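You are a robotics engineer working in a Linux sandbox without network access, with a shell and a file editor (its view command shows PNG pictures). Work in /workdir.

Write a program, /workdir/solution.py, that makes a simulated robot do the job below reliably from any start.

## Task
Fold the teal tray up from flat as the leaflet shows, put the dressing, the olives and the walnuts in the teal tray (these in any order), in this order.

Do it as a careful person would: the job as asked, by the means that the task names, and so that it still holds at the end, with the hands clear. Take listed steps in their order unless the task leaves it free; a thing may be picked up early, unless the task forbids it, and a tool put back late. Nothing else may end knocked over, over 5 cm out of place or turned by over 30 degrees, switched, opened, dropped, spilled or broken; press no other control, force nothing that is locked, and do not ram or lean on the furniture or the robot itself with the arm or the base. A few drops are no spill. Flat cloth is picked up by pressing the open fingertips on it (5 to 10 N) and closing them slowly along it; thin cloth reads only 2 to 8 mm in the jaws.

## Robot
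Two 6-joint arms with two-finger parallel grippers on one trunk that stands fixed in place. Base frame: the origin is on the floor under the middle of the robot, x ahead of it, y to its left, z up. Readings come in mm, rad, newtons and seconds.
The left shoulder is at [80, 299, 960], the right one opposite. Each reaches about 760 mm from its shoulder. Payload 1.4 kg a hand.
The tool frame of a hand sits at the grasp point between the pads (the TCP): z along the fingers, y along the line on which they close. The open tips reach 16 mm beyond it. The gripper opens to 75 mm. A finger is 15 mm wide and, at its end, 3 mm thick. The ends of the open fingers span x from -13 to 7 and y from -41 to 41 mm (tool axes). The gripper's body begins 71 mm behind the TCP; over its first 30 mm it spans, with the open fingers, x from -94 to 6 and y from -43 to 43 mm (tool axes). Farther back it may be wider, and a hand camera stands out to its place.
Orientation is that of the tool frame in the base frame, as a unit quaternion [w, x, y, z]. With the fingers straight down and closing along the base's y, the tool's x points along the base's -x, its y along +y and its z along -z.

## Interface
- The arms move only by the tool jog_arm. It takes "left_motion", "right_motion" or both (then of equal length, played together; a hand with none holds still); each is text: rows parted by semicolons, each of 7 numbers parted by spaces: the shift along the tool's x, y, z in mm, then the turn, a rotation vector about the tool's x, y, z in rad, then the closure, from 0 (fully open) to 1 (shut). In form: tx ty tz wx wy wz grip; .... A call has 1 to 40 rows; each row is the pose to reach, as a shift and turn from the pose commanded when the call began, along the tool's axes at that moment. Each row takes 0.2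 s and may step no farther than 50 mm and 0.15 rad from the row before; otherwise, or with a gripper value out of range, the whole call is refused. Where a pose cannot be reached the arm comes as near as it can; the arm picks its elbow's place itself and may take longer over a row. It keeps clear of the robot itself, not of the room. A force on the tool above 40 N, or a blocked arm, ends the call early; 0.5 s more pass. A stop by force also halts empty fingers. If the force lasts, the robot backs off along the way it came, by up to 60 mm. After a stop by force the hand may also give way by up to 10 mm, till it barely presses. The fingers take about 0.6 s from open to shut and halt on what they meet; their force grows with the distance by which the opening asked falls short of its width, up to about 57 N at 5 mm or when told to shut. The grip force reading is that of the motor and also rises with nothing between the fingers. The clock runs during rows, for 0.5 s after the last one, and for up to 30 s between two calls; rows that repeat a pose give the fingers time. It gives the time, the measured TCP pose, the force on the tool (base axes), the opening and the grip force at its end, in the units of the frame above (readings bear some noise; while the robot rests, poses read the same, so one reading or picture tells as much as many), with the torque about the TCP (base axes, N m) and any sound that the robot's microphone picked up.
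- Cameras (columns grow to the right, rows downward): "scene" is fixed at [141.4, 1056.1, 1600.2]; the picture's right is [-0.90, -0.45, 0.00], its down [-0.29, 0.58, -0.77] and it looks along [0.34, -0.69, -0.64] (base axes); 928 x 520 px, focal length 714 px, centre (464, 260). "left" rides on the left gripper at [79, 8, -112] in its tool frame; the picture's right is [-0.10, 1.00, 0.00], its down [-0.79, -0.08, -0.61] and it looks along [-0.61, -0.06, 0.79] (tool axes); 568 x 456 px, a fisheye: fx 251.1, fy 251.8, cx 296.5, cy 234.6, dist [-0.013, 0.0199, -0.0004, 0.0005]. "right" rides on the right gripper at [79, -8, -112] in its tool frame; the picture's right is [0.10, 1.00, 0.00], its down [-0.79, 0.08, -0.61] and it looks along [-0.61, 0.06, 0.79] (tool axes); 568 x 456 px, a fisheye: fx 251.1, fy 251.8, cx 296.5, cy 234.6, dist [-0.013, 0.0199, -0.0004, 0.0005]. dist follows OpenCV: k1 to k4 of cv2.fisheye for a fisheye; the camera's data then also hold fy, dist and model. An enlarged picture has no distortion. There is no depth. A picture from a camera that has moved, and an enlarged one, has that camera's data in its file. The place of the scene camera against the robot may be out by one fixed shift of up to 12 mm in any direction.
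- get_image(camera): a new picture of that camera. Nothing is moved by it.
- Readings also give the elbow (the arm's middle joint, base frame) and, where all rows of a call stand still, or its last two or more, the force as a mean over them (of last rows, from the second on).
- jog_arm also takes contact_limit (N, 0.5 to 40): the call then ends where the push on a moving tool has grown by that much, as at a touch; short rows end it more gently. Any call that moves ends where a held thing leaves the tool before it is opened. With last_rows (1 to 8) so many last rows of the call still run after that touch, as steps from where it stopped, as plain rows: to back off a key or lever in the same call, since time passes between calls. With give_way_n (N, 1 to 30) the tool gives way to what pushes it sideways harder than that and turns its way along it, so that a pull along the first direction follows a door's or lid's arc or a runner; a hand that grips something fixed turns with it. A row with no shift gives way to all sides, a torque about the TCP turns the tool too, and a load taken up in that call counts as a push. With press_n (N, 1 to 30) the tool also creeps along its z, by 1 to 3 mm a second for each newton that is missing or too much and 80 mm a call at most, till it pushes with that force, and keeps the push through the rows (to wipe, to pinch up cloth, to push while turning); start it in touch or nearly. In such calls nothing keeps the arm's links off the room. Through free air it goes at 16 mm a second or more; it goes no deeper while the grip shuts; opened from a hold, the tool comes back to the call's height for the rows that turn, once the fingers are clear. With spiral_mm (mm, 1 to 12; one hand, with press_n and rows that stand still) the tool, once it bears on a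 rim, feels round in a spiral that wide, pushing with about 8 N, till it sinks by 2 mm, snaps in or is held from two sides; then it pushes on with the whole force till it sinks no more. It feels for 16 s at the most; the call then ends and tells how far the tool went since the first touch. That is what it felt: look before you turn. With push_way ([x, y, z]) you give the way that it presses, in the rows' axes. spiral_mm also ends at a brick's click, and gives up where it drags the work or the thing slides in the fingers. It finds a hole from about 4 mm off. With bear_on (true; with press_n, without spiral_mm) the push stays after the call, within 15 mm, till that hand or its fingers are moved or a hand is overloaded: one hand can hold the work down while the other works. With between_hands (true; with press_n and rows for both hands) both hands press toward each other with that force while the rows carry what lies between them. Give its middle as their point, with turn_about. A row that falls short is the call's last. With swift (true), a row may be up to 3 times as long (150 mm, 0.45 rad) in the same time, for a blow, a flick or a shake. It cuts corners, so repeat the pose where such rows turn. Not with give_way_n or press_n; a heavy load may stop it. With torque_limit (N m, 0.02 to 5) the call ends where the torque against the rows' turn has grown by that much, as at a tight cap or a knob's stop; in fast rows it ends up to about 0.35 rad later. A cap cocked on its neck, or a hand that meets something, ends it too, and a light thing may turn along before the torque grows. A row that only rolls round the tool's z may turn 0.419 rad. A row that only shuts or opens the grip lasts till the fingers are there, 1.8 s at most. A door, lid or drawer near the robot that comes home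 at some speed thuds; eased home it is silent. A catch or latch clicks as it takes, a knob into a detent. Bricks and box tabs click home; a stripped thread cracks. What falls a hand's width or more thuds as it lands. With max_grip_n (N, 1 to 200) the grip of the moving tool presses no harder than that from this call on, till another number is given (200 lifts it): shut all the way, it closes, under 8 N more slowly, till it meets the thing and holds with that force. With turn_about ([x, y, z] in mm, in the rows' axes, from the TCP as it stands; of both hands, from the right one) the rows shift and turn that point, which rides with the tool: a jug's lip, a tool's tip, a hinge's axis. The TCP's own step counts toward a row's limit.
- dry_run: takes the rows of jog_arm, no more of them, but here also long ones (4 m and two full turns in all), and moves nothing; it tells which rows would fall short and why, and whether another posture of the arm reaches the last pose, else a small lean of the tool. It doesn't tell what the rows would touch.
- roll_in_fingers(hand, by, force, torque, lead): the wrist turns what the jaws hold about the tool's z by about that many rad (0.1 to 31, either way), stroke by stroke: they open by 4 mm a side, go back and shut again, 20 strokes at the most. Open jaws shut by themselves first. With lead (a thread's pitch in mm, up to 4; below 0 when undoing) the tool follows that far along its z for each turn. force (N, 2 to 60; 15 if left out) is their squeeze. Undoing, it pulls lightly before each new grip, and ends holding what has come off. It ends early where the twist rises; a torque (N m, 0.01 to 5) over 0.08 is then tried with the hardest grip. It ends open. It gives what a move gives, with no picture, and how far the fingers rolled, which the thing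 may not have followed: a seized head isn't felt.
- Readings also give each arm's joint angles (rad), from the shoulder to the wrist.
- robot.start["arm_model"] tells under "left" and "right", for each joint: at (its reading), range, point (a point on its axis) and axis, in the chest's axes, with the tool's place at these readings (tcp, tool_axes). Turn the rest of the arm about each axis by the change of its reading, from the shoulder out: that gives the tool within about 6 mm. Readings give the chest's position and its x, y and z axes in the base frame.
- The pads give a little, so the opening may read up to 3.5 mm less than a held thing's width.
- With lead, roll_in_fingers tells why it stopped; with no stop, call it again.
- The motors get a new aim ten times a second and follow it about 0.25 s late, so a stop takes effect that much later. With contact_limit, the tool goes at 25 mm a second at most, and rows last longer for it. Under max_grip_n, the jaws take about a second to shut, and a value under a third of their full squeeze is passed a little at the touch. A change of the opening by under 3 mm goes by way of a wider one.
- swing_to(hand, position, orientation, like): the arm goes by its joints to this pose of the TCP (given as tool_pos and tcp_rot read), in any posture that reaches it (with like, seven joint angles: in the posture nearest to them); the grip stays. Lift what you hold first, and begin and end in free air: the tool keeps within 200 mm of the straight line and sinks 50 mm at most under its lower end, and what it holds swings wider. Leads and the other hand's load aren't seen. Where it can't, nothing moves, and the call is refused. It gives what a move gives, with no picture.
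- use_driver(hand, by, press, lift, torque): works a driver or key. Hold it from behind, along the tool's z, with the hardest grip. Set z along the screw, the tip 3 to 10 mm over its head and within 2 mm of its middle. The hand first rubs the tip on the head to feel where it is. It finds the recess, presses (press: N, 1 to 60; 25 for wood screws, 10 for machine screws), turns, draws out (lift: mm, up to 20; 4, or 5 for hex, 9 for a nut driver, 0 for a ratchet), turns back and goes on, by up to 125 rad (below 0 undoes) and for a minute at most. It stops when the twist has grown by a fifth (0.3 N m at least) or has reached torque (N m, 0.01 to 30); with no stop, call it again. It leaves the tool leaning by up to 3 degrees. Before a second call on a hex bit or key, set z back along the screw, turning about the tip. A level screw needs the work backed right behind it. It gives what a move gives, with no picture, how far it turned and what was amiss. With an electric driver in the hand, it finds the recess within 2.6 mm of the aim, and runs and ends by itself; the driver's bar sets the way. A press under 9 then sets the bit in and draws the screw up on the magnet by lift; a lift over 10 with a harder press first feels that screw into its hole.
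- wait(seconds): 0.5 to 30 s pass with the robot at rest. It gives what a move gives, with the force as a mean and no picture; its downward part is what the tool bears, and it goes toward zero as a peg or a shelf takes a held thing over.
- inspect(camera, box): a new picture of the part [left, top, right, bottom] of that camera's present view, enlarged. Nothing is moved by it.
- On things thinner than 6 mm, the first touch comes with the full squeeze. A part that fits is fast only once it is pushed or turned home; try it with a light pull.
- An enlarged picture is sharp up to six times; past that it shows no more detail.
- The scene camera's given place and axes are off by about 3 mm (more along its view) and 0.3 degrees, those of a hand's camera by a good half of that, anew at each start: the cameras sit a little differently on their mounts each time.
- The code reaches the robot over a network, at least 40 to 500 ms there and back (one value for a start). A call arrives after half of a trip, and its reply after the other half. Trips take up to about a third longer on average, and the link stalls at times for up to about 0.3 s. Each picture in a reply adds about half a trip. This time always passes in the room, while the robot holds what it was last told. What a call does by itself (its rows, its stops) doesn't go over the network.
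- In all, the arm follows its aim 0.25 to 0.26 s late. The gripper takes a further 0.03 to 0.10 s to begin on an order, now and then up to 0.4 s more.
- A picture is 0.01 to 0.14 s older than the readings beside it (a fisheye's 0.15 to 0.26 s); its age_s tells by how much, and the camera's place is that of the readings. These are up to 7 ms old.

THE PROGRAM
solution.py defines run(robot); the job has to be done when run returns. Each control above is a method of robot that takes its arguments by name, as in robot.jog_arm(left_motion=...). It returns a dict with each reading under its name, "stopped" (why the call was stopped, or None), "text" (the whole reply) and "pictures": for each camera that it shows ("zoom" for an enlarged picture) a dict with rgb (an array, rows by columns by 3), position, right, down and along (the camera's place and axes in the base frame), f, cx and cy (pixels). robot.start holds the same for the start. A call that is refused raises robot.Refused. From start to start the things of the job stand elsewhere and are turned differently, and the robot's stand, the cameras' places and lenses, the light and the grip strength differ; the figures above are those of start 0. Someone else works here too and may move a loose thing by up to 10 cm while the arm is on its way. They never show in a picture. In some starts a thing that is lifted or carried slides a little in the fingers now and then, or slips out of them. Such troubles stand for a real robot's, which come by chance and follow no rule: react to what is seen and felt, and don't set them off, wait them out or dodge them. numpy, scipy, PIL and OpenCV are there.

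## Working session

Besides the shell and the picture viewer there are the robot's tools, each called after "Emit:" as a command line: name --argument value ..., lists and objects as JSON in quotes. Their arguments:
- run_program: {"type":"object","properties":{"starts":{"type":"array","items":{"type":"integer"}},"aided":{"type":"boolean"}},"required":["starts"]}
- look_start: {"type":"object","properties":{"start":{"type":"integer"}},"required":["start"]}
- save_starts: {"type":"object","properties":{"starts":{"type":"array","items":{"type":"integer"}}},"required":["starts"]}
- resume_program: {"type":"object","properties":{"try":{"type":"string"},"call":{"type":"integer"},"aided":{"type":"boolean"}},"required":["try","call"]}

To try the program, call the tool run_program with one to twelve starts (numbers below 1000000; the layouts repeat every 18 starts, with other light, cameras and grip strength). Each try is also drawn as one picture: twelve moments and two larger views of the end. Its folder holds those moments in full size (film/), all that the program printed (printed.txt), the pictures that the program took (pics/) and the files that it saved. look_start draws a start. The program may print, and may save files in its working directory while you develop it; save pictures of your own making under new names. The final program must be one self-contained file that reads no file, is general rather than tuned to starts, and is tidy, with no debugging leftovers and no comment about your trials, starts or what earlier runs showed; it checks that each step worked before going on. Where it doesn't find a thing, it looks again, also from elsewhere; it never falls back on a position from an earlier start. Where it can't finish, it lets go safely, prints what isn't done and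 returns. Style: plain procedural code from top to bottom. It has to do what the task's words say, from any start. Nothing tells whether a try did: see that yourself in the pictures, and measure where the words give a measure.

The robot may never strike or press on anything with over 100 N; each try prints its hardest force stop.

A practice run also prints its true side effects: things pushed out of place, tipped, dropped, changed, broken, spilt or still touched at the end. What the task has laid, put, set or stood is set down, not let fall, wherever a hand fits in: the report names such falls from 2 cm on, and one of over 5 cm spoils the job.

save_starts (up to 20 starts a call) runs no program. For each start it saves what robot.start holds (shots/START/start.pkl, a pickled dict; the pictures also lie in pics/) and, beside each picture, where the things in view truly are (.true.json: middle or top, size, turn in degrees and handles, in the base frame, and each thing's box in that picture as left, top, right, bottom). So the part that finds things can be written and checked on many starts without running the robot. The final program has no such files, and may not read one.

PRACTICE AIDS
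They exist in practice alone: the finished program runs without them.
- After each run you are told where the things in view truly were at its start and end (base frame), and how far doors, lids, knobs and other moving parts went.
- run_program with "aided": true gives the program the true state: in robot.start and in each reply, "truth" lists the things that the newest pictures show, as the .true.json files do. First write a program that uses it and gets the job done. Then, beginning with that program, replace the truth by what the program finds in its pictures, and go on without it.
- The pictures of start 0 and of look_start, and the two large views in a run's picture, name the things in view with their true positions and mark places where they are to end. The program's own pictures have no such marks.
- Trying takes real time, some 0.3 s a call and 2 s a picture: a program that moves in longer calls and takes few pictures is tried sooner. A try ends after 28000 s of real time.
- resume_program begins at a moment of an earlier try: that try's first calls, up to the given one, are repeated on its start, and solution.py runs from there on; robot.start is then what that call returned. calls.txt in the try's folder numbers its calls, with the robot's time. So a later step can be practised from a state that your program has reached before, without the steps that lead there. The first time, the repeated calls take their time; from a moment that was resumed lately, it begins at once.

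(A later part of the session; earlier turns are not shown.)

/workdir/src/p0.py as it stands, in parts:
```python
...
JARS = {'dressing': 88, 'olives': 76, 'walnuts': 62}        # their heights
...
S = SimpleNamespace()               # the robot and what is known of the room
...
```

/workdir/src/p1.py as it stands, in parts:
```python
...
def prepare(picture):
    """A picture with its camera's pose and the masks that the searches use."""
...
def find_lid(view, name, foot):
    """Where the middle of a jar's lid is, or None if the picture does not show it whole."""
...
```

```bash
cd /workdir/src; cat p2.py
```

```text
# ------------------------------------------------------------------ survey

def require(condition, failure):
    if not condition:
        raise RuntimeError(failure)


def find_blank():
    """Find the flat blank and the table's edge through the left hand's camera."""
    for place in (None, (300, 150, 1040), (330, 320, 1040), (330, 0, 1040)):
        if place:
            glide('left', pose(place, lean(0, 10)), closure=0)
        view = take_picture('left')
        fit = fit_tray(view, search_tray(view, on_table(450, 150, 90), {}, 300, 90), {})
        if well_seen(fit):
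            correction = levelling(view, fit.tray)
            view.pose, tray = correction @ view.pose, correction @ fit.tray
            S.tray = {hand: on_table(*tray[:2, 3], yaw_of(tray) % 180) for hand in HANDS}
            S.edge = find_table_edge(view, tray)
            return
    raise RuntimeError('the blank was not found')


def survey_jars(names, found):
    """Look from one place after another till found has the middle of each named jar's lid."""
    for y, azimuth, tilt in ((-200, 5, 22), (-230, 5, 42), (-350, 0, 15), (-100, 25, 25), (50, 35, 15), (None,) * 3):
        if all(name in found for name in names):
            break
        if y is not None:
            glide('right', pose([330, y, 1060], lean(azimuth, tilt)), closure=0)
        view = take_picture('scene' if y is None else 'right')
        fit = fit_tray(view, search_tray(view, S.tray['left'], S.angles, 45, 10), S.angles)
        if well_seen(fit, 0.8) and y is not None:
            view.pose = levelling(view, fit.tray) @ view.pose
        found = {**find_lids(view, names), **found}
        note('survey', view, found)
    return found


def park_right():
    for _ in range(3):
        S.command['right'] = measured('right')
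        height = max(0, 920 - S.command['right'][2, 3])
        if glide('right', lifted('right', height / 2), lifted('right', height), pose([300, -170, 990], lean(35, 20))):
            return


def clear_of_jars(x, jars):
    """The y at which the blank, and the right hand at work on it, keep clear of the jars."""
    beside = [lid[1] + 275 - max(0, abs(lid[0] - x) - 90) for lid in jars.values()]
    return min(max([140, *beside]), 200, 560 - 0.85 * x)


def rest_pose(hand):
    """Over the hand's own end of the tray, from where its camera sees all the panels."""
    return at(hand, [END[hand] * 70, 0, 85], from_end(hand, 36))


def watch(hand, free=()):
    """Go to the rest pose and find the tray again, wherever it has got to."""
    for height in (0, 70, 150):
        goal = raised(rest_pose(hand), height)
        over = raised(goal, 70 * (gap_between(S.command[hand], goal)[0] > 160))
        glide(hand, lifted(hand, max(0, (over - S.command[hand])[2, 3])), over, goal, closure=1)
        before = S.tray[hand]
        if look(hand, free, span=150):
            if gap_between(before, S.tray[hand])[0] > 30:
                S.tray[OTHER[hand]] = S.tray[hand]
            return
    raise RuntimeError('the tray was lost from sight')


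# --------------------------------------------------------- sliding the blank

def hover(hand, u, height, travel=(0, 0, 0)):
    """Bring shut fingers over a spot on the blank's middle line, no more tilted than reach demands."""
    spot = apply(S.tray[hand], [u, 0, 0])
    for tilt in range(15, 56, 5):
        axes = lean(azimuth_to(hand, spot), tilt)
        if all(in_reach(hand, placed(spot + way, axes, HEEL)) for way in (travel, [0, 0, height])):
            break
    return arrive(hand, [u, 0, height], rot_z(-yaw_of(S.tray[hand])) @ axes,
                  within=4 + height / 4, closure=1, span=150)


def drag(spots, shift, turn):
    """Press fingertips on the flat blank, each at its u, and slide it by a shift and a turn."""
    travel, count = {}, int(max(np.linalg.norm(shift) / 10, abs(turn) / 3)) + 3
    for hand, u in spots.items():
        arm = u * S.tray[hand][:3, 0] * [1, 1, 0]
        travel[hand] = [shift * part + rot_z(turn * part) @ arm - arm for part in np.linspace(0, 1, count)]
        last = travel[hand][-1] - travel[hand][-2]
        travel[hand].append(travel[hand][-1] + 6 * last / (np.linalg.norm(last) + 0.3))
        if not (hover(hand, u, 110, travel[hand][-1]) and hover(hand, u, 15, travel[hand][-1])):
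            return
    move({hand: [raised(S.command[hand], -tip_in_tray(hand)[2])] for hand in spots}, step=6, hold=3, press_n=9)
    goals = {hand: apply(measured(hand), HEEL) + travel[hand][-1] for hand in spots}
    trails = {hand: (S.command[hand] - measured(hand))[:3, 3] for hand in spots}
    move({hand: [pose(way) @ S.command[hand] for way in travel[hand]] for hand in spots}, press_n=9)
    for _ in range(3):
        short = {hand: (goals[hand] - apply(measured(hand), HEEL)) * [1, 1, 0] for hand in spots}
        note('short', short, [S.reading[h + '_wrist_force'] for h in spots])
        if not 5 < max(map(np.linalg.norm, short.values())) < 90:
            break
        move({hand: [pose(short[hand]) @ S.command[hand]] for hand in spots}, step=6, press_n=9)
    slack = {hand: (trails[hand] - (S.command[hand] - measured(hand))[:3, 3]) * [1, 1, 0] for hand in spots}
    move({hand: [pose(slack[hand] + [0, 0, z]) @ S.command[hand] for z in (3, 20, 90)] for hand in spots}, step=25)
    for hand, tray in S.tray.items():
        S.tray[hand] = pose(shift) @ turned_about(tray[:3, 3], rot_z(turn)) @ tray


def slide_blank(goal):
    """Bring the flat blank to where both hands can work on it."""
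    for _ in range(8):
        require(hover('left', 0, 110) or hover('left', 0, 220), 'the blank was lost from sight')
        tray = S.tray['right'] = S.tray['left']
        shift, turn = (goal - tray)[:3, 3] * [1, 1, 0], yaw_of(goal) - yaw_of(tray)
        note('slide', shift, turn)
        if np.linalg.norm(shift) < 12 and abs(turn) < 6:
            for hand in HANDS:
                watch(hand)
            return
        room = vec(max(0, S.edge + 35 + 125 * abs(tray[0, 0]) - goal[0, 3]), 0, 0)
        if abs(turn) < 6 or np.linalg.norm(shift + room) > 45:
            drag({'left': 0}, shift + room, 0)
        else:
            drag({'left': 125, 'right': -125}, shift, turn)
            park_right()
    raise RuntimeError('the blank could not be slid into reach')


# ---------------------------------------------------------- the long walls

def press_down(hand, spot, axes, force, outward):
    """The rows that bring a fingertip down on the card and make it bear on it."""
    return [at(hand, [*spot, CARD], axes)] + [
        pushing(hand, [*spot, CARD], axes, vec(0, outward, -force) * part) for part in (0.3, 0.65, 1)]


def lift_off(hand, spot, axes, height):
    move({hand: [at(hand, [*spot, z], axes) for z in (CARD, 8, height)]}, step=20)


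def crease_wall(wall):
    """One hand holds a long wall flat; the other swings the rest of the blank up from its far rim.

    A rim that lies on the table is lifted by the friction of the outer finger's pad."""
    side = -wall[1]
    lifter, holder = ('right', 'left') if side > 0 else ('left', 'right')
    tilt, u, spot = (14, -70, (0, -64)) if side > 0 else (20, 80, (-18, 64))
    holding, held = from_end(holder, 36), max(0, S.angles[wall] - 2)
    rim = 92 * vec(*cos_sin(held)) + 42 * vec(*cos_sin(max(0, S.angles['wall', side]) + held))
    radius, slope = np.linalg.norm(rim), np.degrees(np.arctan2(rim[1], rim[0]))
    flat = rim[1] < 14
    low = 0 if flat else rim[1] - 12
    v = rim[0] - 46 + (rim[1] - low) * 0.2
    axes = rot_z(14 * flat) @ rot_x(-4 * side * flat) @ from_end(lifter, tilt)
    inward = 9 if rim[1] < 6 else 6

    def finger(gap=56):
        point = HEEL + [0, (gap / 2 if flat else -2.2) * side * np.sign(axes[1, 1]), 0]
        return point, 1 - gap / 75 * flat

    def at_rim(out, z, share, down):
        force = vec(0, -side * inward * share, -down * flat)
        return pushing(lifter, [u, side * (v + out), low + z], axes, force, point)

    def swung(angle, share=1):
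        c, s = cos_sin(angle + slope)
        point, closure = finger(np.interp(angle, (15, 42), (56, 10)))
        return pushing(lifter, [u, side * (radius * c - 46), radius * s - rim[1] + low + sunk], axes,
                       vec(0, -side * inward * share, 0), point), closure

    point, closure = finger()
    glide(lifter, at(lifter, [u, side * 105, 55], axes, point), closure=closure)
    arrive(holder, [*spot, 45], holding, within=30, closure=1, span=150)
    arrive(holder, [*spot, 8 + held / 2], holding, within=3)
    look(lifter, span=45)
    arrive(lifter, [u, side * (v + 3 if held < 1 else 94), low + 5], axes, point, within=1.5)
    move({holder: press_down(holder, spot, holding, 30, 5 * side),
          lifter: [S.command[lifter], at_rim(3, 3, 0, 0), at_rim(2, 0, 0, 0), at_rim(2, 0, 0, 10)]})
    sunk = np.clip(tip_in_tray(lifter, point)[2], -4, 3) if flat else 0
    nudges = [(0.6, 7), (1, 7), (1.4, 7), (1.4, 7), (1, 10), (0.6, 14), (0.6, 14), (1, 11)]
    move({lifter: [at_rim(0, sunk, share, down) for share, down in nudges]})
    note('tip', 'push', lifter, point)
    arc = [angle for angle in (0.7, 2, 4, 6.5, 9, 12, 15, *range(18, 62, 4)) if angle + slope < 62]
    move({lifter: [at_rim(0, sunk, 1, down) for down in (8, 5, 3, 1)] + [swung(angle) for angle in arc]})
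    dwell(4)
    note('tip', 'top', lifter, finger(10)[0])
    move({lifter: [swung(52 - slope, 0.5), swung(42 - slope, 0), at(lifter, [u, side * 105, 55], axes)]})
    lift_off(holder, spot, holding, 50)
    glide(holder, rest_pose(holder))
    S.angles[wall] = max(S.angles[wall], 20)
    glide(lifter, lifted(lifter, 25), rest_pose(lifter), closure=1)
    watch('left', WALLS)


def raise_wall(wall):
    """One hand holds the floor down; the other pushes a creased wall up and well past upright."""
    side = wall[1]
    pusher, holder = ('right', 'left') if side > 0 else ('left', 'right')
    ramp, u, spot = 20 * (side > 0), -55 * side, (20 * side, -16 * side)
    axes, holding = rot_x(-ramp) @ from_end(pusher, 40), from_end(holder, 39)
    point = HEEL + [0, -2.2 * side * np.sign(axes[1, 1]), 0]

    def push(v, z, inward, down=0):
        return pushing(pusher, [u, side * v, z], axes, vec(0, -side * inward, -down), point)

    def contact(angle):
        c, s = cos_sin(max(angle, 5))
        z = max(42 * s - np.interp(angle, (start, start + 15, 70, 85), (15, 10, 10, 14)), 4)
        return 46 + 42 * c + (42 * s - z) * max(np.tan(np.radians(12 - ramp)), -c / s) + s, z

    def reached():
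        return side * tip_in_tray(pusher, point)[1]

    glide(pusher, at(pusher, [u - 20 * side, side * 105, 65], axes, point), closure=1)
    arrive(holder, [*spot, 60], holding, within=5, closure=1, span=150)
    move({holder: [at(holder, [*spot, z], holding) for z in (50, 30, 12, 5)]
          + press_down(holder, spot, holding, 30, 4 * side)})
    note('tip', 'press', holder, HEEL)
    look(pusher, [wall], span=45)
    start = min(S.angles[wall], 65)
    v, z = contact(start)
    arrive(pusher, [u, side * (v + 6), z], axes, point, within=3)
    move({pusher: [push(v, z, force) for force in (2, 4, 6)]
          + [push(*contact(angle), 8.5) for angle in np.arange(start, 86, 3)]})
    note('tip', '80', pusher, point)
    if reached() < 60:
        move({pusher: [push(44, 26, 6), push(40, 25, 6, 1), push(36, 24, 6, 1), push(32, 23, 6, 2),
                       push(28, 22, 5.5, 3), push(24, 21, 4.5, 3)]}, hold=1)
        v = 24
        for _ in range(3):
            if reached() < 25:
                break
            v -= min(reached() - 20, 10)
            move({pusher: [push(v, 21, 4.5, 3)]}, step=4, hold=1)
        move({pusher: [push(v, min(21, 0.47 * (46 - reached())), 4.5, 6)]}, step=2, hold=1)
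        dwell(7)
        note('tip', 'top', pusher, point)
        move({pusher: [push(28, 21, 3, 2), push(38, 22, 2), push(50, 24, 0)]}, step=25)
        S.angles[wall] = 82
    move({pusher: [at(pusher, [u, side * 75, 32], axes, point),
                   at(pusher, [u - 10 * side, side * 75, 65], axes, point)]}, step=25)
    lift_off(holder, spot, holding, 65)
    glide(holder, rest_pose(holder))
    glide(pusher, rest_pose(pusher))
    watch('left', WALLS + [('ear', end, side) for end in (1, -1)])


def repeat_until(name, angle, step, *arguments):
    """Do a step until the crease it works on is seen to rest at the angle or more."""
    for _ in range(6):
        if S.angles[name] >= angle:
            return
        step(*arguments)
        note('step', step.__name__, name)
    require(S.angles[name] >= angle, 'the %s did not stay bent' % name[0])


def at_station(station, step, wall):
    """Do a step on a wall, after sliding the blank back into reach if it has strayed."""
    distance, angle = gap_between(S.tray['left'], station)
    if distance > 50 or angle > 0.3:
        park_right()
        slide_blank(station)
    step(wall)


def fold_long_walls(station):
    slide_blank(station)
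    for step, angle in ((crease_wall, 16), (raise_wall, 78)):
        for wall in WALLS:
            repeat_until(wall, angle, at_station, station, step, wall)
```

```bash
cd /workdir/src; cat p3.py p4.py p9.py dbg.py
```

```text
# ------------------------------------------------- holding the tray by a wall

def pinch(hand, wall, u, tilt):
    """Take a long wall between the fingers; it then stands upright."""
    axes = from_end(hand, tilt)
    for _ in range(3):
        v = wall[1] * (46 + 20 * cos_sin(S.angles[wall])[0])
        if arrive(hand, [u, v, 65], axes, TIP, closure=0.55, span=150):
            glide(hand, at(hand, [u, v, 13], axes, TIP), speed=25)
            set_fingers(hand, 1)
            note('tip', 'pinch', hand, TIP)
            if 0.4 < finger_gap(hand) < 4:
                return
            let_go(hand)
    raise RuntimeError('a wall of the tray could not be taken hold of')


def let_go(hand):
    set_fingers(hand, min(0.6, S.closure[hand]))
    glide(hand, lifted(hand, 65))
    S.command[hand] = measured(hand)


def carry(shift, turn):
    """Lift the tray a little by its near wall, shift and turn it, and set it down."""
    pinch('left', NEAR, -30 if turn > 45 else 0, 0)
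    tray, held = S.tray['left'], inv(S.tray['left']) @ S.command['left']
    inward = min(0, S.edge + 115 - tray[0, 3] - shift[0] / 2) * (turn > 45)
    frames = [pose(shift * part + [inward * np.sin(np.pi * part) ** 2, 0, 0]) @ tray @ pose(axes=rot_z(turn * part))
              for part in np.linspace(0, 1, 13)]
    if glide('left', *[raised(frame @ held, 16) for frame in frames], speed=35):
        glide('left', frames[-1] @ held, speed=15)
    note('tip', 'carried', 'left', TIP)
    now = measured('left') @ inv(held)
    S.tray['left'] = pose([*now[:2, 3], tray[2, 3]], tray[:3, :3] @ rot_z(yaw_of(now) - yaw_of(tray)))
    let_go('left')


def bring(goal, reverse=False):
    """Set the tray down at a goal, its other end toward the left hand if reversed."""
    park_right()
    for _ in range(5):
        tray = S.tray['left']
        shift = (goal - tray)[:3, 3] * [1, 1, 0]
        turn = (yaw_of(goal) + 180 * reverse - yaw_of(tray) + 90) % 360 - 90
        note('mark', 'bring', shift, turn)
        if np.linalg.norm(shift) < 20 and abs(turn) < 9:
            break
        carry(shift, turn)
        require(any(arrive('left', [0, 0, height], from_end('left', 0), within=30, span=150)
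                    for height in (100, 180)), 'the tray was lost from sight')
    else:
        raise RuntimeError('the tray could not be moved')
    if reverse:
        S.tray['left'] = S.tray['left'] @ pose(axes=rot_z(180))
        S.angles = {(name[0], *(-sign for sign in name[1:])): angle for name, angle in S.angles.items()}
        glide('left', *[at('left', [0, 0, 110], lean(azimuth, 0)) for azimuth in (0, -60, -120)])
    S.tray['right'] = S.tray['left']
    watch('left', WALLS + [name for name in EARS if S.angles[name] < 45])


# ------------------------------------------------------------------ the ends

def tuck_ear(ear):
    """The right hand holds a wall upright; the left sweeps its ear round into the tray."""
    side, axes = ear[2], lean(-90, 20)
    wall = ('wall', side)

    def sweep(*spots):
        move({'left': [at('left', [u, side * v, 10], axes, TIP) for u, v in spots]}, step=5)

    glide('left', at('left', [133, 0, 80], axes, TIP), closure=1)
    pinch('right', wall, -30, 32)
    glide('right', raised(S.command['right'], 4), speed=10)
    resting, S.angles[wall] = S.angles[wall], 90
    c, s = cos_sin(min(0, S.angles[ear]))
    start = 103 + 32 * c, 72 - 32 * s
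    arrive('left', [start[0], side * start[1], 55], axes, TIP, span=45)
    sweep(start, (135, 62), (134, 40), (132, 30), (128, 11), (85, 11), (72, 14), (72, 28))
    dwell(2)
    note('tip', 'ear', 'left', TIP)
    move({'left': [at('left', [74, side * 10, z], axes, TIP) for z in (10, 65)]}, step=15)
    glide('right', raised(S.command['right'], -4), speed=10)
    let_go('right')
    glide('right', raised(rest_pose('right'), 10))
    S.angles[wall], S.angles[ear] = resting, 90
    watch('left', WALLS + [ear])


def crease_flap():
    """Tip the tray up on its left end, so that the table bends the flap there."""
    park_right()
    pinch('left', NEAR, 15, -12)
    tray, held = S.tray['left'], inv(S.tray['left']) @ S.command['left']
    path = [tray @ pose([0, 0, 3]) @ turned_about([105, 0, 0], rot_y(angle)) @ held
            for angle in range(0, 66, 5)]
    path = [target for target in path if in_reach('left', target)]
    glide('left', *path, speed=25)
    dwell(5)
    note('tip', 'tipped', 'left', TIP)
    glide('left', *path[-2::-1], tray @ held, speed=25)
    let_go('left')
    S.angles[OUTER] = 30
    watch('left', WALLS + [OUTER])


def fork(u, z, tilt, gap):
    """The left hand astride the flap, the tip of its inner finger at (u, z)."""
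    axes = rot_y(tilt) @ lean(-90, 15)
    inner = TIP + [0, -np.sign(axes[0, 1]) * gap / 2, 0]
    return at('left', [u, 0, z], axes, inner), 1 - gap / 75


def curl_flap():
    """Push the flap upright, over the ears and down inside, till it lies between the fingers."""
    look('left', [OUTER], span=45)
    c, s = cos_sin(S.angles[OUTER])
    if S.angles['top', 1]:
        gap, (u, z), way = 34, (152, 25), ((111, 28), (109, 48), (80, 46))
    else:
        gap, (u, z) = 42, (121 + 88 * c, 88 * s - 22)
        way = (150, z + 14), (125, 70), (104, 75), (90, 73), (78, 65), (71, 54), (69, 43), (71, 39)
    above, closure = fork(u, z + 58, 22, gap)
    glide('left', above, closure=closure)
    look('left', [OUTER])
    glide('left', fork(u, z, 22, gap)[0])
    move({'left': [fork(*spot, 22, gap) for spot in way]}, step=4, hold=1)
    for spot in (73, 33, 16, 36), (77, 26, 12, 31.5), (79, 20, 8, 28), (81, 14, 4, 25):
        move({'left': [fork(*spot)]}, step=4, hold=1)
    note('tip', 'roll', 'left', TIP)


def latch_flap():
    """Squeeze the curled flap low down, then stroke its tab into the slot; True once it clicks."""
    clicks = S.clicks
    for z in (0, -4, -8):
        move({'left': [fork(82, z, 0, 25)]}, step=5, hold=2)
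        floor = tip_in_tray('left', TIP)[2]
        move({'left': [(fork(101, floor, 0, 6)[0], 1)]}, hold=3, max_grip_n=35)
        note('tip', 'shut', 'left', TIP)
        if finger_gap('left') < 8:
            break
    for attempt in range(4):
        if S.clicks > clicks:
            break
        if attempt:
            for z in (floor, floor + 18):
                move({'left': [fork(96, z, 0, 11)]}, step=3, hold=2, max_grip_n=200)
            move({'left': [(fork(100, floor + 18, 0, 6)[0], 1)]}, hold=3, max_grip_n=25)
            note('tip', 'again', 'left', TIP)
        set_fingers('left', 1, hold=5, max_grip_n=6)
        move({'left': [fork(100, floor - 8, 0, 6)[0]]}, step=2, hold=3, max_grip_n=6)
        note('tip', 'seat', 'left', TIP)
    move({'left': [(fork(100, floor + 2, 0, 6)[0], 0.7)]}, hold=4, max_grip_n=200)
    return S.clicks > clicks


def roll_flap():
    """The right hand holds the tray while the left makes the flap into a double end wall."""
    start, closure = fork(130, 110, 0, 42)
    glide('left', lifted('left', 30), start, closure=closure)
    watch('right')
    pinch('right', NEAR, -30, 32)
    resting, S.angles[NEAR] = S.angles[NEAR], 90
    curl_flap()
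    latched = latch_flap()
    glide('left', lifted('left', 90))
    let_go('right')
    glide('right', raised(rest_pose('right'), 10))
    S.angles[NEAR] = resting
    S.angles[OUTER], S.angles['top', 1], S.angles['inner', 1] = (90, 90, 90) if latched else (52, 56, 50)
    watch('left', WALLS + [OUTER])


def fold_ends(station):
    for reverse in (False, True):
        bring(station, reverse)
        watch('right')
        for side in (1, -1):
            repeat_until(('ear', 1, side), 70, tuck_ear, ('ear', 1, side))
    for reverse in (False, True):
        bring(station, reverse)
        repeat_until(OUTER, 18, crease_flap)
        repeat_until(OUTER, 78, roll_flap)


# ------------------------------------------------------------------ the jars

def over_spot(name, u, height, tilt):
    """The right hand's pose when the jar it holds is at a height over its spot in the tray."""
    return at('right', [u, 0, CARD + JARS[name] - GRASP + height], lean(-10, tilt), HOLD)


def jar_tilt(name, lid, u):
    """The least tilt at which the right hand can both take a jar and set it in the tray."""
    for tilt in range(24, 60, 3):
        taking = pose(lid - [0, 0, GRASP], lean(azimuth_to('right', lid), tilt))
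        if all(in_reach('right', target) for target in (taking, raised(taking, 50), over_spot(name, u, 70, tilt))):
            break
    return tilt


def holding_jar():
    return S.closure['right'] == 1 and 38 < finger_gap('right') < 54


def take_jar(name, lid, u):
    """Home in on a jar by eye and grip it; gives the hand's tilt, or None if it holds nothing."""
    for back, up in ((70, 110), (55, 50)):
        for _ in range(4):
            tilt, azimuth = jar_tilt(name, lid, u), azimuth_to('right', lid)
            hover = pose(lid + [*-back * vec(*cos_sin(azimuth)), up - GRASP], lean(azimuth, tilt))
            glide('right', lifted('right', max(0, hover[2, 3] - S.command['right'][2, 3])), hover, closure=0.04)
            S.command['right'] = measured('right')
            view = take_picture('right')
            expected, lid = lid, find_lid(view, name, lid[2] - JARS[name])
            note('jar', name, view, expected, lid)
            if lid is None:
                return None
            if np.linalg.norm(lid - expected) < up / 3:
                break
    S.grasp = placed(lid - [0, 0, GRASP], lean(azimuth, tilt), HOLD)
    glide('right', S.grasp, speed=25)
    set_fingers('right', 1, hold=5, max_grip_n=40)
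    note('grip', name)
    return tilt if holding_jar() else None


def lower_jar(goal):
    """Lower the held jar till something bears it; True if that is no higher than the goal."""
    if not (glide('right', raised(goal, 70), raised(goal, 12), speed=25) and holding_jar()):
        return False
    down = S.command['right'][:3, :3].T @ [0, 0, -1]
    move({'right': [S.command['right']]}, hold=10, press_n=4, push_way=down.round(3).tolist())
    S.command['right'] = measured('right')
    return (S.command['right'] - goal)[2, 3] < 25


def release_jar():
    set_fingers('right', min(0.18, S.closure['right']), hold=3)
    glide('right', lifted('right', 45), lifted('right', 100), speed=30)


def set_jar_in(name, u, tilt):
    """Carry the held jar over the tray and stand it on its spot, unless it is lost on the way."""
    for _ in range(6):
        glide('right', lifted('right', max(0, over_spot(name, u, 122, tilt)[2, 3] - S.command['right'][2, 3])), speed=30)
        before = S.tray['right']
        if holding_jar():
            glide('right', over_spot(name, -75, 110, tilt), speed=35)
        note('grip', name)
        if not holding_jar():
            return
        require(look('right', span=150), 'the tray was lost from sight')
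        if gap_between(before, S.tray['right'])[0] < 30 and lower_jar(over_spot(name, u, 0, tilt)):
            return
    raise RuntimeError('the %s found no room in the tray' % name)


def in_tray(name, lid):
    u, v, z = apply(inv(S.tray['right']), lid)
    return abs(u) < 100 and abs(v) < 45 and abs(z - JARS[name]) < 25


def fill_tray():
    """Stand the jars in the tray, the nearest first and from the far end on."""
    glide('left', lifted('left', 60), pose([280, 400, 980], lean(0, 10)))
    S.least_overlap, lids = 0.45, {}
    for _ in range(10):
        lids = survey_jars(S.waiting, lids)
        S.waiting = [name for name in S.waiting if not (name in lids and in_tray(name, lids[name]))]
        seen = [name for name in S.waiting if name in lids]
        if not seen:
            break
        name = min(seen, key=lambda name: np.linalg.norm(lids[name][:2] - S.arm['right'].points[0, :2]))
        u = 60 * (len(S.waiting) - 2)
        note('mark', name)
        tilt = take_jar(name, lids[name], u)
        if tilt:
            set_jar_in(name, u, tilt)
        note('grip', name)
        release_jar()
        look('right', span=150 * bool(tilt))
        lids = find_lids(take_picture('right'), [name], TABLE + CARD)
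        note('grip', name)
    require(not S.waiting, 'not every jar was found and seen to stand in the tray')
    park_right()


# ------------------------------------------------------------------- the job

def begin(robot):
    S.robot, S.reading, S.clicks = robot, robot.start, 0
    chest = np.array(robot.start['chest position'])
    S.arm = {hand: read_arm(robot.start['arm_model'][hand], chest) for hand in HANDS}
    S.skew = {hand: np.zeros(3) for hand in HANDS}
    S.command = {hand: measured(hand) for hand in HANDS}
    S.closure = dict.fromkeys(HANDS, 0.0)
    S.angles = dict.fromkeys(WALLS + EARS + FLAPS, 0.0)
    S.least_overlap, S.folded, S.waiting = 0.9, False, list(JARS)


def give_up(failure):
    """Say what is left undone, put a held jar back and take both hands away."""
    left = ['folding the tray'] * (not S.folded) + ['putting in the ' + name for name in S.waiting]
    print('Not done: %s (%s)' % (', '.join(left), failure))
    if holding_jar():
        lower_jar(S.grasp)
        release_jar()
    for hand in HANDS:
        let_go(hand)


def run(robot):
    begin(robot)
    try:
        find_blank()
        x = max(S.edge + 107, 345)
        y = clear_of_jars(x, survey_jars(JARS, {}))
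        note('goal', S.edge, x, y)
        fold_long_walls(on_table(x, y, 93))
        fold_ends(on_table(max(S.edge + 70, 350), y, 78))
        S.folded = True
        fill_tray()
    except (RuntimeError, robot.Refused) as failure:
        give_up(failure)
import pickle
np.set_printoptions(precision=0,suppress=True,linewidth=200)
D=SimpleNamespace(truth=None,known={},looks=[],calls=0,last=None,flip=1,raw={})
def thing(n):
    for t in D.truth or ():
        if t['name']==n: return t
def tang():
    t=thing('teal tray')
    if not t or not hasattr(S,'tray'): return D.known
    B=S.tray['left']; y=min((t['yaw'],t['yaw']+180),key=lambda y:-np.cos(np.radians(y))*B[0,0]-np.sin(np.radians(y))*B[1,0])
    B=on_table(*t['centre'][:2],y); D.B=B
    for x in D.truth:
        if 'now' in x:
            p=apply(inv(B),x['pivot']); n=x['name']; u,v=int(np.sign(p[0])),int(np.sign(p[1]))
            D.raw[n]=x['now']
            D.known[('ear',u,v) if 'ear' in n else ('outer',u) if 'outer' in n else ('top',u) if 'top' in n else ('inner',u) if 'inner' in n else ('wall',v)]=x['now']
    return D.known
def astr(a,short=False):
    g=lambda *k:'%.0f'%a[k] if k in a else '?'
    s='W %s %s'%(g('wall',-1),g('wall',1))
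    return s if short else s+''.join(' |%s %s o%s t%s i%s'%(g('ear',e,-1),g('ear',e,1),g('outer',e),g('top',e),g('inner',e)) for e in(1,-1))
def tstr():
    a=tang(); t=thing('teal tray')
    return ('(%d %d y%d t%d) '%(*t['centre'][:2],t['yaw']%180,t['tilt']) if t else '')+astr(a,all(abs(v)<8 for k,v in a.items() if k[0]!='wall'))
def log(*a):
    with open('log.txt','a') as f: print('%d %.0fs'%(D.calls,S.reading['time_s']),*a,file=f)
def save():
    pickle.dump(D.looks,open('looks.pkl','wb'))
def note(kind,*a):
    if kind=='reply':
        r=a[0]; D.calls+=1
        if r.get('truth'): D.truth=r['truth']
        extra=[l for l in r['text'].split('\n') if not l.startswith(('left_','right_','left joints','right joints','chest','time_s','stops so far','scene','picture'))]
        if extra and 'left_tool_pos' in r and not r.get('pictures'): log('  !',[l[:150] for l in extra])
    elif kind=='look':
        h,view,free,fit=a; tr=dict(tang())
        D.looks.append(dict(call=D.calls,hand=h,lens={k:v for k,v in view.lens.items() if k!='rgb'},png=cv2.imencode('.png',view.lens['rgb'])[1],prior=S.tray[h],pose=view.pose,angles=dict(S.angles),free=list(free),true=tr,tool=measured(h),fit=vars(fit),B=getattr(D,'B',None)))
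        log('   look',h[0],fit.edges,'%.2f'%fit.overlap,'' if well_seen(fit,S.least_overlap) else 'BAD','d%.0f'%gap_between(S.tray[h],fit.tray)[0],apply(inv(fit.tray)@measured(h),HEEL),np.degrees(S.skew[h][:2]),' '.join('%s%s=%.0f/%.0f'%(k[0][0],''.join('+-'[x<0] for x in k[1:]),fit.angles.get(k,0),tr.get(k,-99)) for k in free))
    elif kind=='tip':
        tag,h,p=a; I=inv(S.tray[h])
        if VERBOSE: took(S.robot.get_image(camera=h))
        log('  ',tag,h[0],tip_in_tray(h,p),'c',apply(I@S.command[h],p),'F',I[:3,:3]@S.reading[h+'_wrist_force'],'g',finger_gap(h),tstr() if VERBOSE else '')
    elif kind=='lid': pass
    elif kind=='jar':
        n,view,lid,seen=a; t=thing(n); tp=np.r_[t['centre'][:2],t['foot_top_z'][1]] if t else None
        D.looks.append(dict(call=D.calls,hand='jar',name=n,lens={k:v for k,v in view.lens.items() if k!='rgb'},png=cv2.imencode('.png',view.lens['rgb'])[1],pose=view.pose,lid=lid,seen=seen,true=tp,thing=t))
        log('   jar',n,'true',tp,'seen-prior',None if seen is None else seen-lid,'seen-true',None if seen is None or tp is None else seen-tp)
    elif kind=='grip':
        t=thing(a[0]); tang()
        log('  grip',a[0],'tcp',measured('right')[:3,3],'c',S.command['right'][:3,3],'F',np.array(S.reading['right_wrist_force']),'g',finger_gap('right'),t and (t['centre'],t.get('tilt'),apply(inv(D.B),t['centre'])))
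    elif kind=='survey':
        log('survey',{n:(p-[*thing(n)['centre'][:2],thing(n)['foot_top_z'][1]] if thing(n) else p) for n,p in a[1].items()})
    elif kind=='step': log('STEP',a[1],'est',astr(S.angles),'TRUE',tstr())
    else: log(kind,*a,tstr())
    if kind in('step','slide','mark'):
        with open('state_%d.pkl'%D.calls,'wb') as f: pickle.dump({k:v for k,v in vars(S).items() if k not in('robot','reading')},f)
VERBOSE=False
_run=run
def run(robot):
    D.truth=robot.start.get('truth')
    try: _run(robot)
    finally: save()
```

```bash
cd /workdir/src; cat vl.py mkr.py off.py t_lid.py; cat ../lb.sh ../lg.sh; python3 vl.py 073_start17 436 438 448; grep -n "jar \|survey" ../runs/073_start17/log.txt | head -30
```

```text
# vl.py run call call ... -> /tmp/v.png with model overlay
exec(open('/workdir/src/off.py').read())
import sys
def load(l):
    v=prepare({**l['lens'],'rgb':cv2.imdecode(l['png'],1)}); v.pose=l.get('pose',v.pose); return v
def overlay(l,fit=None):
    if l['hand']=='jar':
        v=load(l); im=np.ascontiguousarray(v.lens['rgb'][...,::-1]).copy()
        if l['seen'] is not None:
            rim=np.c_[JAR_RADIUS*np.stack(cos_sin(np.arange(0,360,10)),1),np.zeros(36)]
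            cv2.polylines(im,[project(v,l['seen']+rim).round().astype(np.int32)],True,(0,255,0),1)
        cv2.putText(im,'%d %s'%(l['call'],l['name']),(5,20),0,0.6,(255,255,0),2)
        return im
    v=load(l); f=fit or l['fit']; im=np.ascontiguousarray(v.lens['rgb'][...,::-1]).copy()
    m=silhouette(v,f['tray'],f['angles']).astype(np.uint8)
    cv2.drawContours(im,cv2.findContours(m,cv2.RETR_LIST,cv2.CHAIN_APPROX_NONE)[0],-1,(0,0,255),1)
    cv2.putText(im,'%d %s %d %.2f'%(l['call'],l['hand'],f['edges'],f['overlap']),(5,20),0,0.6,(255,255,0),2)
    return im
if __name__=='__main__':
    L=pickle.load(open('/workdir/runs/%s/looks.pkl'%sys.argv[1],'rb'))
    ims=[overlay(l) for l in L if str(l['call']) in sys.argv[2:]]
    n=2 if len(ims)<5 else 3
    while len(ims)%n: ims.append(ims[0]*0)
    cv2.imwrite('/tmp/v.png',np.vstack([np.hstack(ims[i:i+n]) for i in range(0,len(ims),n)]))
#!/usr/bin/env python3
# mkr.py rundir call "code"  -> solution.py that resumes from that state
import sys,base64,subprocess,os
d,call,code=sys.argv[1:4]
parts=[f for f in('p0.py','p1.py','p2.py','p3.py','p4.py','p9.py','dbg.py') if os.path.exists('/workdir/src/'+f)]
subprocess.run(['/workdir/src/mk.sh',*parts])
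b=base64.b64encode(open('/workdir/runs/%s/state_%s.pkl'%(d,call),'rb').read()).decode()
open('/workdir/solution.py','a').write('''
def run(robot):
    import base64
    S.least_overlap=0.9; S.folded=False; S.waiting=list(JARS); S.skew={h:np.zeros(3) for h in HANDS}; vars(S).update(pickle.loads(base64.b64decode(%r)))
    S.robot,S.reading=robot,robot.start; D.truth=robot.start.get('truth'); D.calls=%s
    if 'left_tool_pos' not in S.reading: dwell(0.5)
    try: exec(%r,globals())
    except RuntimeError as e: log('FAILED',e); print('Not done:',e)
    finally: save()
'''%(b,call,code))
# offline: load program pieces with a start's arm model
import pickle,numpy as np
src=''.join(open('/workdir/src/'+f).read() for f in('p0.py','p1.py','p2.py','p3.py','p4.py','p9.py'))
exec(src)
def note(*a): pass
np.set_printoptions(precision=2,suppress=True,linewidth=200)
class R: start=pickle.load(open('/workdir/shots/2/start.pkl','rb'))
begin(R)
exec(open('t_start.py').read().split('for s in range')[0])
import glob
def load(f):
    c=json.load(open(f[:-4]+'.json')); c={k:np.array(v) if isinstance(v,list) else v for k,v in c.items()}; c['rgb']=cv2.imread(f)[...,::-1].copy(); return c
C=[]
def note(kind,*a): C.append(a)
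items=[(s,f) for s in range(18) for f in sorted(glob.glob(f'/workdir/shots/{s}/pics/*.png'))]+[(s,f) for s in(0,5,17) for f in sorted(glob.glob(f'/workdir/runs/057_start{s}/pics/*right.png'))[1:3]]
R={n:[] for n in JARS}; t0=time.time()
for s,f in items:
    v=prepare(load(f)); S.edge=EDGE[s]; t=LAY[s]['teal tray']; B=on_table(*t['centre'][:2],t['yaw']%180)
    fit=fit_tray(v,search_tray(v,B,{},45,10),{})
    if well_seen(fit) and 'scene' not in f: v.pose=levelling(v,fit.tray)@v.pose
    for n in JARS:
        C.clear(); p=find_lid(v,n); T=np.r_[LAY[s][n]['centre'][:2],752+JARS[n]]; e=v.pose[:3,3]
        if p is not None:
            c=[c for c in C if c[1] is p][0]
            R[n].append([np.linalg.norm(p-e)/np.linalg.norm(T-e),p[2]-T[2],c[2],c[3],np.linalg.norm(T-e)])
            if np.linalg.norm(p-T)>35: print('far',s,f[-13:],n,p-T,c[2:])
        elif 'runs' in f: print('miss',s,f[-13:],n,[(c[1]-T,round(c[2],1),round(c[3])) for c in C if np.linalg.norm(c[1]-T)<80])
np.set_printoptions(precision=2)
for n in R:
    r=np.array(R[n]); r=r[r[:,4]<450]; print(n,len(R[n]),len(r),np.percentile(r,[5,50,95],axis=0).T.round(2).tolist())
print(time.time()-t0)
#!/bin/sh
# very brief log
for d in "$@"; do echo "== $d"; grep -e STEP -e '  !' -e BAD -e FAIL -e ' slide' -e ' goal' -e ' mark' -e None /workdir/runs/$d/log.txt | sed -e 's/ est W.*TRUE//' -e 's/out of reach, approached as far as the arm can: row [0-9]*//' | cut -c1-170; done
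#!/bin/sh
# brief log: no good looks
for d in "$@"; do echo "== $d"; grep -v -e "look [lr] [0-9]* [01]\.[0-9]*  d" -e " short {" /workdir/runs/$d/log.txt | cut -c1-200; done
1:3 5s survey {'dressing': array([-4.,  4., -3.])}
2:5 8s survey {'dressing': array([-4.,  4., -3.]), 'olives': array([ 5., -5., 11.]), 'walnuts': array([25., -8.,  1.])}
177:417 803s survey {'dressing': array([  2.,  15., -13.]), 'olives': array([-6., 16., -8.]), 'walnuts': array([-15.,  21.,  -1.])}
179:419 806s    jar dressing true [ 527. -262.  840.] seen-prior [  7. -12.  19.] seen-true [9. 3. 6.]
180:421 808s    jar dressing true [ 527. -262.  840.] seen-prior [-1. -0.  2.] seen-true [8. 2. 8.]
187:434 836s survey {'dressing': array([-2.,  6.,  3.]), 'olives': array([3., 4., 1.]), 'walnuts': array([ 9.,  2., -3.])}
189:436 840s    jar olives true [ 597. -301.  828.] seen-prior [ 4. -6.  4.] seen-true [ 7. -2.  5.]
190:438 842s    jar olives true [ 597. -301.  828.] seen-prior None seen-true None
194:444 849s survey {'olives': array([ 8., -2.,  2.]), 'walnuts': array([15.,  3., -6.])}
196:446 853s    jar olives true [ 597. -301.  828.] seen-prior [-2. -0.  3.] seen-true [ 6. -2.  5.]
197:448 854s    jar olives true [ 597. -301.  828.] seen-prior None seen-true None
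201:454 862s survey {'olives': array([8., 0., 2.]), 'walnuts': array([17.,  2., -9.])}
203:456 865s    jar olives true [ 597. -301.  828.] seen-prior [-2. -2.  3.] seen-true [ 6. -2.  5.]
204:458 867s    jar olives true [ 597. -301.  828.] seen-prior None seen-true None
208:464 875s survey {'olives': array([ 8., -1.,  2.]), 'walnuts': array([15.,  2., -7.])}
210:466 878s    jar olives true [ 597. -301.  828.] seen-prior [-2. -2.  3.] seen-true [ 6. -2.  5.]
211:468 880s    jar olives true [ 597. -301.  828.] seen-prior None seen-true None
215:474 888s survey {'olives': array([ 8., -1.,  2.]), 'walnuts': array([10.,  5., -2.])}
217:476 891s    jar olives true [ 597. -301.  828.] seen-prior [-2. -1.  3.] seen-true [ 7. -2.  5.]
218:478 893s    jar olives true [ 597. -301.  828.] seen-prior None seen-true None
222:484 900s survey {'olives': array([ 7., -1.,  2.]), 'walnuts': array([13.,  2., -7.])}
224:486 904s    jar olives true [ 597. -301.  828.] seen-prior [-3. -2.  4.] seen-true [ 4. -2.  6.]
225:488 906s    jar olives true [ 597. -301.  828.] seen-prior None seen-true None
229:494 913s survey {'olives': array([ 8., -1.,  2.]), 'walnuts': array([19.,  1., -9.])}
231:496 917s    jar olives true [ 597. -301.  828.] seen-prior [-2. -1.  3.] seen-true [ 7. -2.  5.]
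232:498 918s    jar olives true [ 597. -301.  828.] seen-prior None seen-true None
236:504 926s survey {'olives': array([ 6., -2.,  4.]), 'walnuts': array([17.,  0., -8.])}
238:506 929s    jar olives true [ 597. -301.  828.] seen-prior [-0.  0.  1.] seen-true [ 6. -2.  5.]
239:508 931s    jar olives true [ 597. -301.  828.] seen-prior None seen-true None
243:514 939s survey {'olives': array([ 8., -2.,  3.]), 'walnuts': array([10.,  5., -2.])}
```

View /tmp/v.png

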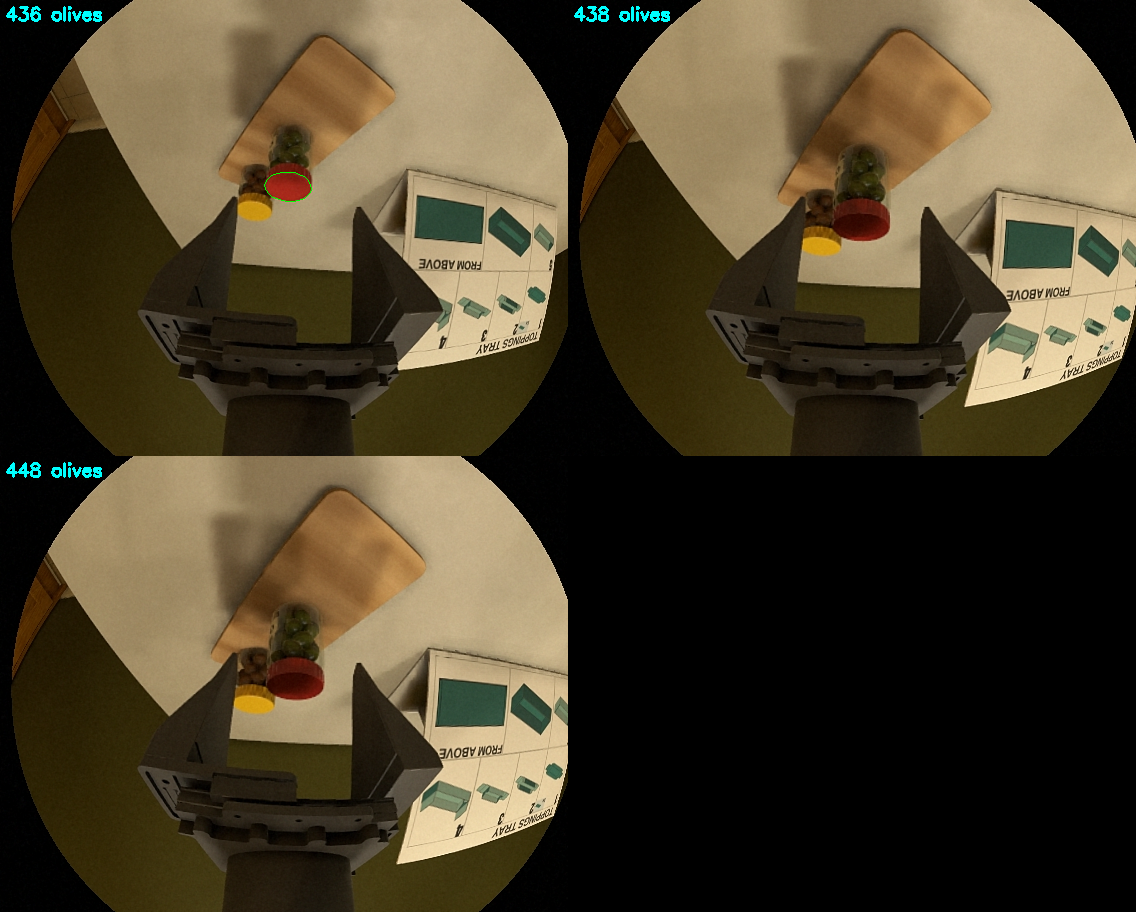

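```bash
cd /workdir/src; cat > t_jar2.py <<'EOF'
exec(open('/workdir/src/off.py').read())
import glob,sys
C=[]
def note(kind,*a): C.append(a)
def load(l):
    v=prepare({**l['lens'],'rgb':cv2.imdecode(l['png'],1)}); v.pose=l.get('pose',v.pose); return v
S.edge=150
for f in sorted(glob.glob('/workdir/runs/0[67]*/looks.pkl')):
    L=[l for l in pickle.load(open(f,'rb')) if l['hand']=='jar']
    for l in L[:8]:
        if 'png' not in l: continue
        C.clear(); v=load(l); n=l['name']; p=find_lid(v,n,l['lid'][2]-JARS[n])
        print(f.split('/')[3],l['call'],n,'OK ' if p is not None else 'MISS',[((c[1]-l['lid']).round().tolist(),round(c[2],2),round(float(c[3]))) for c in C if np.linalg.norm(c[1]-l['lid'])<60])
EOF
python3 t_jar2.py 2>&1 | cut -c1-220 | tail -70
```

```text
063_start2 468 walnuts OK  [([-12.0, -19.0, 14.0], np.float64(1.34), 22), ([-5.0, -19.0, 11.0], np.float64(0.7), 22), ([1.0, -19.0, 7.0], np.float64(0.5), 22), ([5.0, -19.0, 6.0], np.float64(0.34), 22)]
063_start2 470 walnuts OK  [([-6.0, -0.0, 2.0], np.float64(0.28), 25), ([-6.0, -0.0, 2.0], np.float64(0.31), 25), ([-6.0, -0.0, 2.0], np.float64(0.32), 25), ([-31.0, -5.0, -4.0], inf, 6)]
063_start2 488 olives OK  [([-1.0, -16.0, 8.0], np.float64(0.44), 32), ([-1.0, -16.0, 8.0], np.float64(0.46), 33)]
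063_start2 490 olives OK  [([-1.0, -1.0, -0.0], np.float64(0.26), 42), ([0.0, -1.0, -1.0], np.float64(0.26), 41)]
063_start2 508 dressing OK  [([4.0, -12.0, 6.0], np.float64(0.28), 29), ([4.0, -12.0, 5.0], np.float64(0.27), 29)]
063_start2 510 dressing OK  [([-3.0, -2.0, 4.0], np.float64(0.21), 29), ([-2.0, -2.0, 4.0], np.float64(0.17), 29)]
064_start2 468 walnuts OK  [([-12.0, -19.0, 13.0], np.float64(1.29), 22), ([-6.0, -20.0, 11.0], np.float64(0.8), 23), ([3.0, -19.0, 6.0], np.float64(0.37), 23), ([5.0, -19.0, 5.0], np.float64(0.3), 23)]
064_start2 470 walnuts OK  [([-6.0, 0.0, 2.0], np.float64(0.29), 24), ([-6.0, 0.0, 2.0], np.float64(0.26), 24), ([-5.0, 0.0, 1.0], np.float64(0.26), 25), ([-3.0, 0.0, 1.0], np.float64(0.3), 11)]
064_start2 484 olives OK  [([-4.0, -18.0, 3.0], np.float64(0.24), 50), ([-2.0, -17.0, 2.0], np.float64(0.19), 49)]
064_start2 486 olives OK  [([1.0, 1.0, 2.0], np.float64(0.2), 42), ([0.0, 1.0, 2.0], np.float64(0.17), 42)]
064_start2 500 dressing OK  [([0.0, -15.0, 3.0], np.float64(0.2), 32), ([0.0, -15.0, 3.0], np.float64(0.21), 33)]
064_start2 502 dressing OK  [([-0.0, 1.0, 2.0], np.float64(0.19), 33), ([1.0, 1.0, 2.0], np.float64(0.24), 33)]
065_start0 435 dressing OK  [([8.0, -9.0, 6.0], np.float64(0.38), 39), ([9.0, -9.0, 6.0], np.float64(0.36), 39)]
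065_start0 437 dressing OK  [([-0.0, 1.0, 2.0], np.float64(0.23), 34), ([3.0, 2.0, 1.0], np.float64(0.28), 30)]
065_start0 451 olives OK  [([8.0, -12.0, -1.0], np.float64(0.38), 20), ([11.0, -10.0, -3.0], np.float64(0.26), 20)]
065_start0 453 olives OK  [([-3.0, -3.0, 4.0], np.float64(0.3), 13), ([1.0, 0.0, 2.0], np.float64(0.3), 12)]
065_start0 467 walnuts OK  [([1.0, -20.0, 6.0], np.float64(0.51), 28), ([4.0, -19.0, 4.0], np.float64(0.38), 27), ([7.0, -18.0, 2.0], np.float64(0.25), 27), ([10.0, -17.0, 0.0], np.float64(0.15), 27)]
065_start0 469 walnuts OK  [([-3.0, -3.0, 5.0], np.float64(0.16), 26), ([-3.0, -3.0, 5.0], np.float64(0.16), 26), ([-2.0, -2.0, 5.0], np.float64(0.14), 23), ([1.0, -1.0, 4.0], np.float64(0.25), 23)]
065_start15 417 walnuts OK  [([-9.0, -3.0, 12.0], np.float64(0.37), 34), ([-9.0, -3.0, 12.0], np.float64(0.37), 37), ([-9.0, -3.0, 12.0], np.float64(0.4), 38), ([-4.0, -3.0, 9.0], np.float64(0.27), 38)]
065_start15 419 walnuts OK  [([-3.0, -2.0, 3.0], np.float64(0.2), 36), ([0.0, -0.0, 2.0], np.float64(0.2), 40), ([2.0, 0.0, 1.0], np.float64(0.17), 38), ([6.0, 1.0, -0.0], np.float64(0.19), 44)]
065_start15 433 olives OK  [([5.0, -4.0, 2.0], np.float64(0.18), 29), ([5.0, -4.0, 2.0], np.float64(0.15), 28)]
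065_start15 435 olives OK  [([-1.0, 0.0, 2.0], np.float64(0.11), 27), ([1.0, 1.0, 2.0], np.float64(0.13), 25)]
065_start15 449 dressing OK  [([3.0, -6.0, 7.0], np.float64(0.27), 50), ([4.0, -6.0, 7.0], np.float64(0.23), 51)]
065_start15 451 dressing OK  [([0.0, 1.0, 2.0], np.float64(0.3), 18), ([9.0, 3.0, 1.0], np.float64(0.18), 48)]
065_start5 424 olives OK  [([2.0, 8.0, -3.0], np.float64(0.19), 25), ([3.0, 9.0, -4.0], np.float64(0.16), 29)]
065_start5 426 olives MISS []
065_start5 430 olives OK  [([-9.0, 3.0, 2.0], np.float64(0.11), 29), ([-9.0, 3.0, 2.0], np.float64(0.14), 27)]
065_start5 432 olives MISS []
065_start5 436 olives OK  [([-11.0, 2.0, 7.0], np.float64(0.2), 32), ([-11.0, 2.0, 7.0], np.float64(0.22), 32)]
065_start5 438 olives OK  [([-3.0, -1.0, 2.0], np.float64(0.27), 14), ([-2.0, 0.0, 2.0], np.float64(0.12), 14)]
065_start5 452 dressing OK  [([7.0, 8.0, -9.0], np.float64(0.27), 40), ([7.0, 8.0, -9.0], np.float64(0.26), 38)]
065_start5 454 dressing OK  [([1.0, 3.0, 2.0], np.float64(0.26), 10), ([3.0, 4.0, 1.0], np.float64(0.56), 20)]
073_start14 378 walnuts OK  [([-16.0, -17.0, 21.0], np.float64(0.97), 24), ([-45.0, -16.0, -4.0], inf, 27), ([-8.0, -19.0, 16.0], np.float64(0.59), 24), ([-3.0, -21.0, 13.0], np.float64(0.37), 24), ([-2.0, -21.0, 12.0], 
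073_start14 380 walnuts OK  [([-5.0, 0.0, 4.0], np.float64(0.14), 25), ([-5.0, 0.0, 4.0], np.float64(0.15), 25), ([-5.0, 0.0, 4.0], np.float64(0.13), 18), ([-4.0, 0.0, 4.0], np.float64(0.17), 14)]
073_start14 391 walnuts OK  [([-1.0, 4.0, 8.0], np.float64(0.59), 25), ([-44.0, 10.0, -4.0], inf, 30), ([3.0, 3.0, 5.0], np.float64(0.27), 25), ([7.0, 2.0, 3.0], np.float64(0.15), 25), ([7.0, 1.0, 2.0], np.float64(0.13),
073_start14 393 walnuts OK  [([-2.0, 1.0, 4.0], np.float64(0.13), 25), ([-2.0, 1.0, 4.0], np.float64(0.13), 25), ([-2.0, 0.0, 4.0], np.float64(0.14), 25), ([-0.0, -0.0, 4.0], np.float64(0.2), 10)]
073_start14 409 olives OK  [([1.0, -1.0, -1.0], np.float64(0.12), 32), ([2.0, -1.0, -1.0], np.float64(0.1), 32)]
073_start14 411 olives OK  [([0.0, -1.0, 3.0], np.float64(0.12), 54), ([0.0, -1.0, 3.0], np.float64(0.12), 53)]
073_start14 427 dressing OK  [([5.0, 2.0, -2.0], np.float64(0.16), 46), ([6.0, 2.0, -3.0], np.float64(0.23), 43)]
073_start14 429 dressing OK  [([3.0, 2.0, 2.0], np.float64(0.21), 19), ([5.0, 2.0, 1.0], np.float64(0.52), 17)]
073_start17 419 dressing OK  [([5.0, -12.0, 20.0], np.float64(0.64), 45), ([7.0, -12.0, 19.0], np.float64(0.62), 47)]
073_start17 421 dressing OK  [([-1.0, -0.0, 2.0], np.float64(0.2), 21), ([1.0, -0.0, 1.0], np.float64(0.26), 14)]
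073_start17 436 olives OK  [([4.0, -6.0, 4.0], np.float64(0.25), 24), ([4.0, -6.0, 4.0], np.float64(0.2), 24)]
073_start17 438 olives MISS []
073_start17 446 olives OK  [([-1.0, -0.0, 2.0], np.float64(0.25), 22), ([-2.0, -0.0, 3.0], np.float64(0.21), 20)]
073_start17 448 olives MISS []
073_start17 456 olives OK  [([-2.0, -2.0, 3.0], np.float64(0.18), 21), ([-2.0, -2.0, 3.0], np.float64(0.17), 21)]
073_start17 458 olives MISS []
073_start6 381 dressing OK  [([3.0, -6.0, 11.0], np.float64(0.37), 44), ([2.0, -7.0, 11.0], np.float64(0.38), 44)]
073_start6 383 dressing OK  [([-1.0, 2.0, 3.0], np.float64(0.26), 40), ([-0.0, 2.0, 2.0], np.float64(0.28), 40)]
073_start6 398 olives OK  [([4.0, 4.0, 1.0], np.float64(0.5), 27), ([8.0, 6.0, -2.0], np.float64(0.31), 26)]
073_start6 400 olives OK  [([-1.0, 3.0, 3.0], np.float64(0.64), 21), ([2.0, 4.0, 2.0], np.float64(0.48), 18)]
073_start6 415 walnuts OK  [([16.0, 14.0, 1.0], np.float64(0.18), 30), ([15.0, 14.0, 2.0], np.float64(0.21), 31), ([16.0, 15.0, 1.0], np.float64(0.17), 31), ([17.0, 15.0, 1.0], np.float64(0.17), 30)]
073_start6 417 walnuts OK  [([2.0, 6.0, 4.0], np.float64(0.17), 31), ([1.0, 5.0, 4.0], np.float64(0.18), 31), ([3.0, 6.0, 4.0], np.float64(0.17), 27), ([6.0, 7.0, 3.0], np.float64(0.25), 31)]
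```

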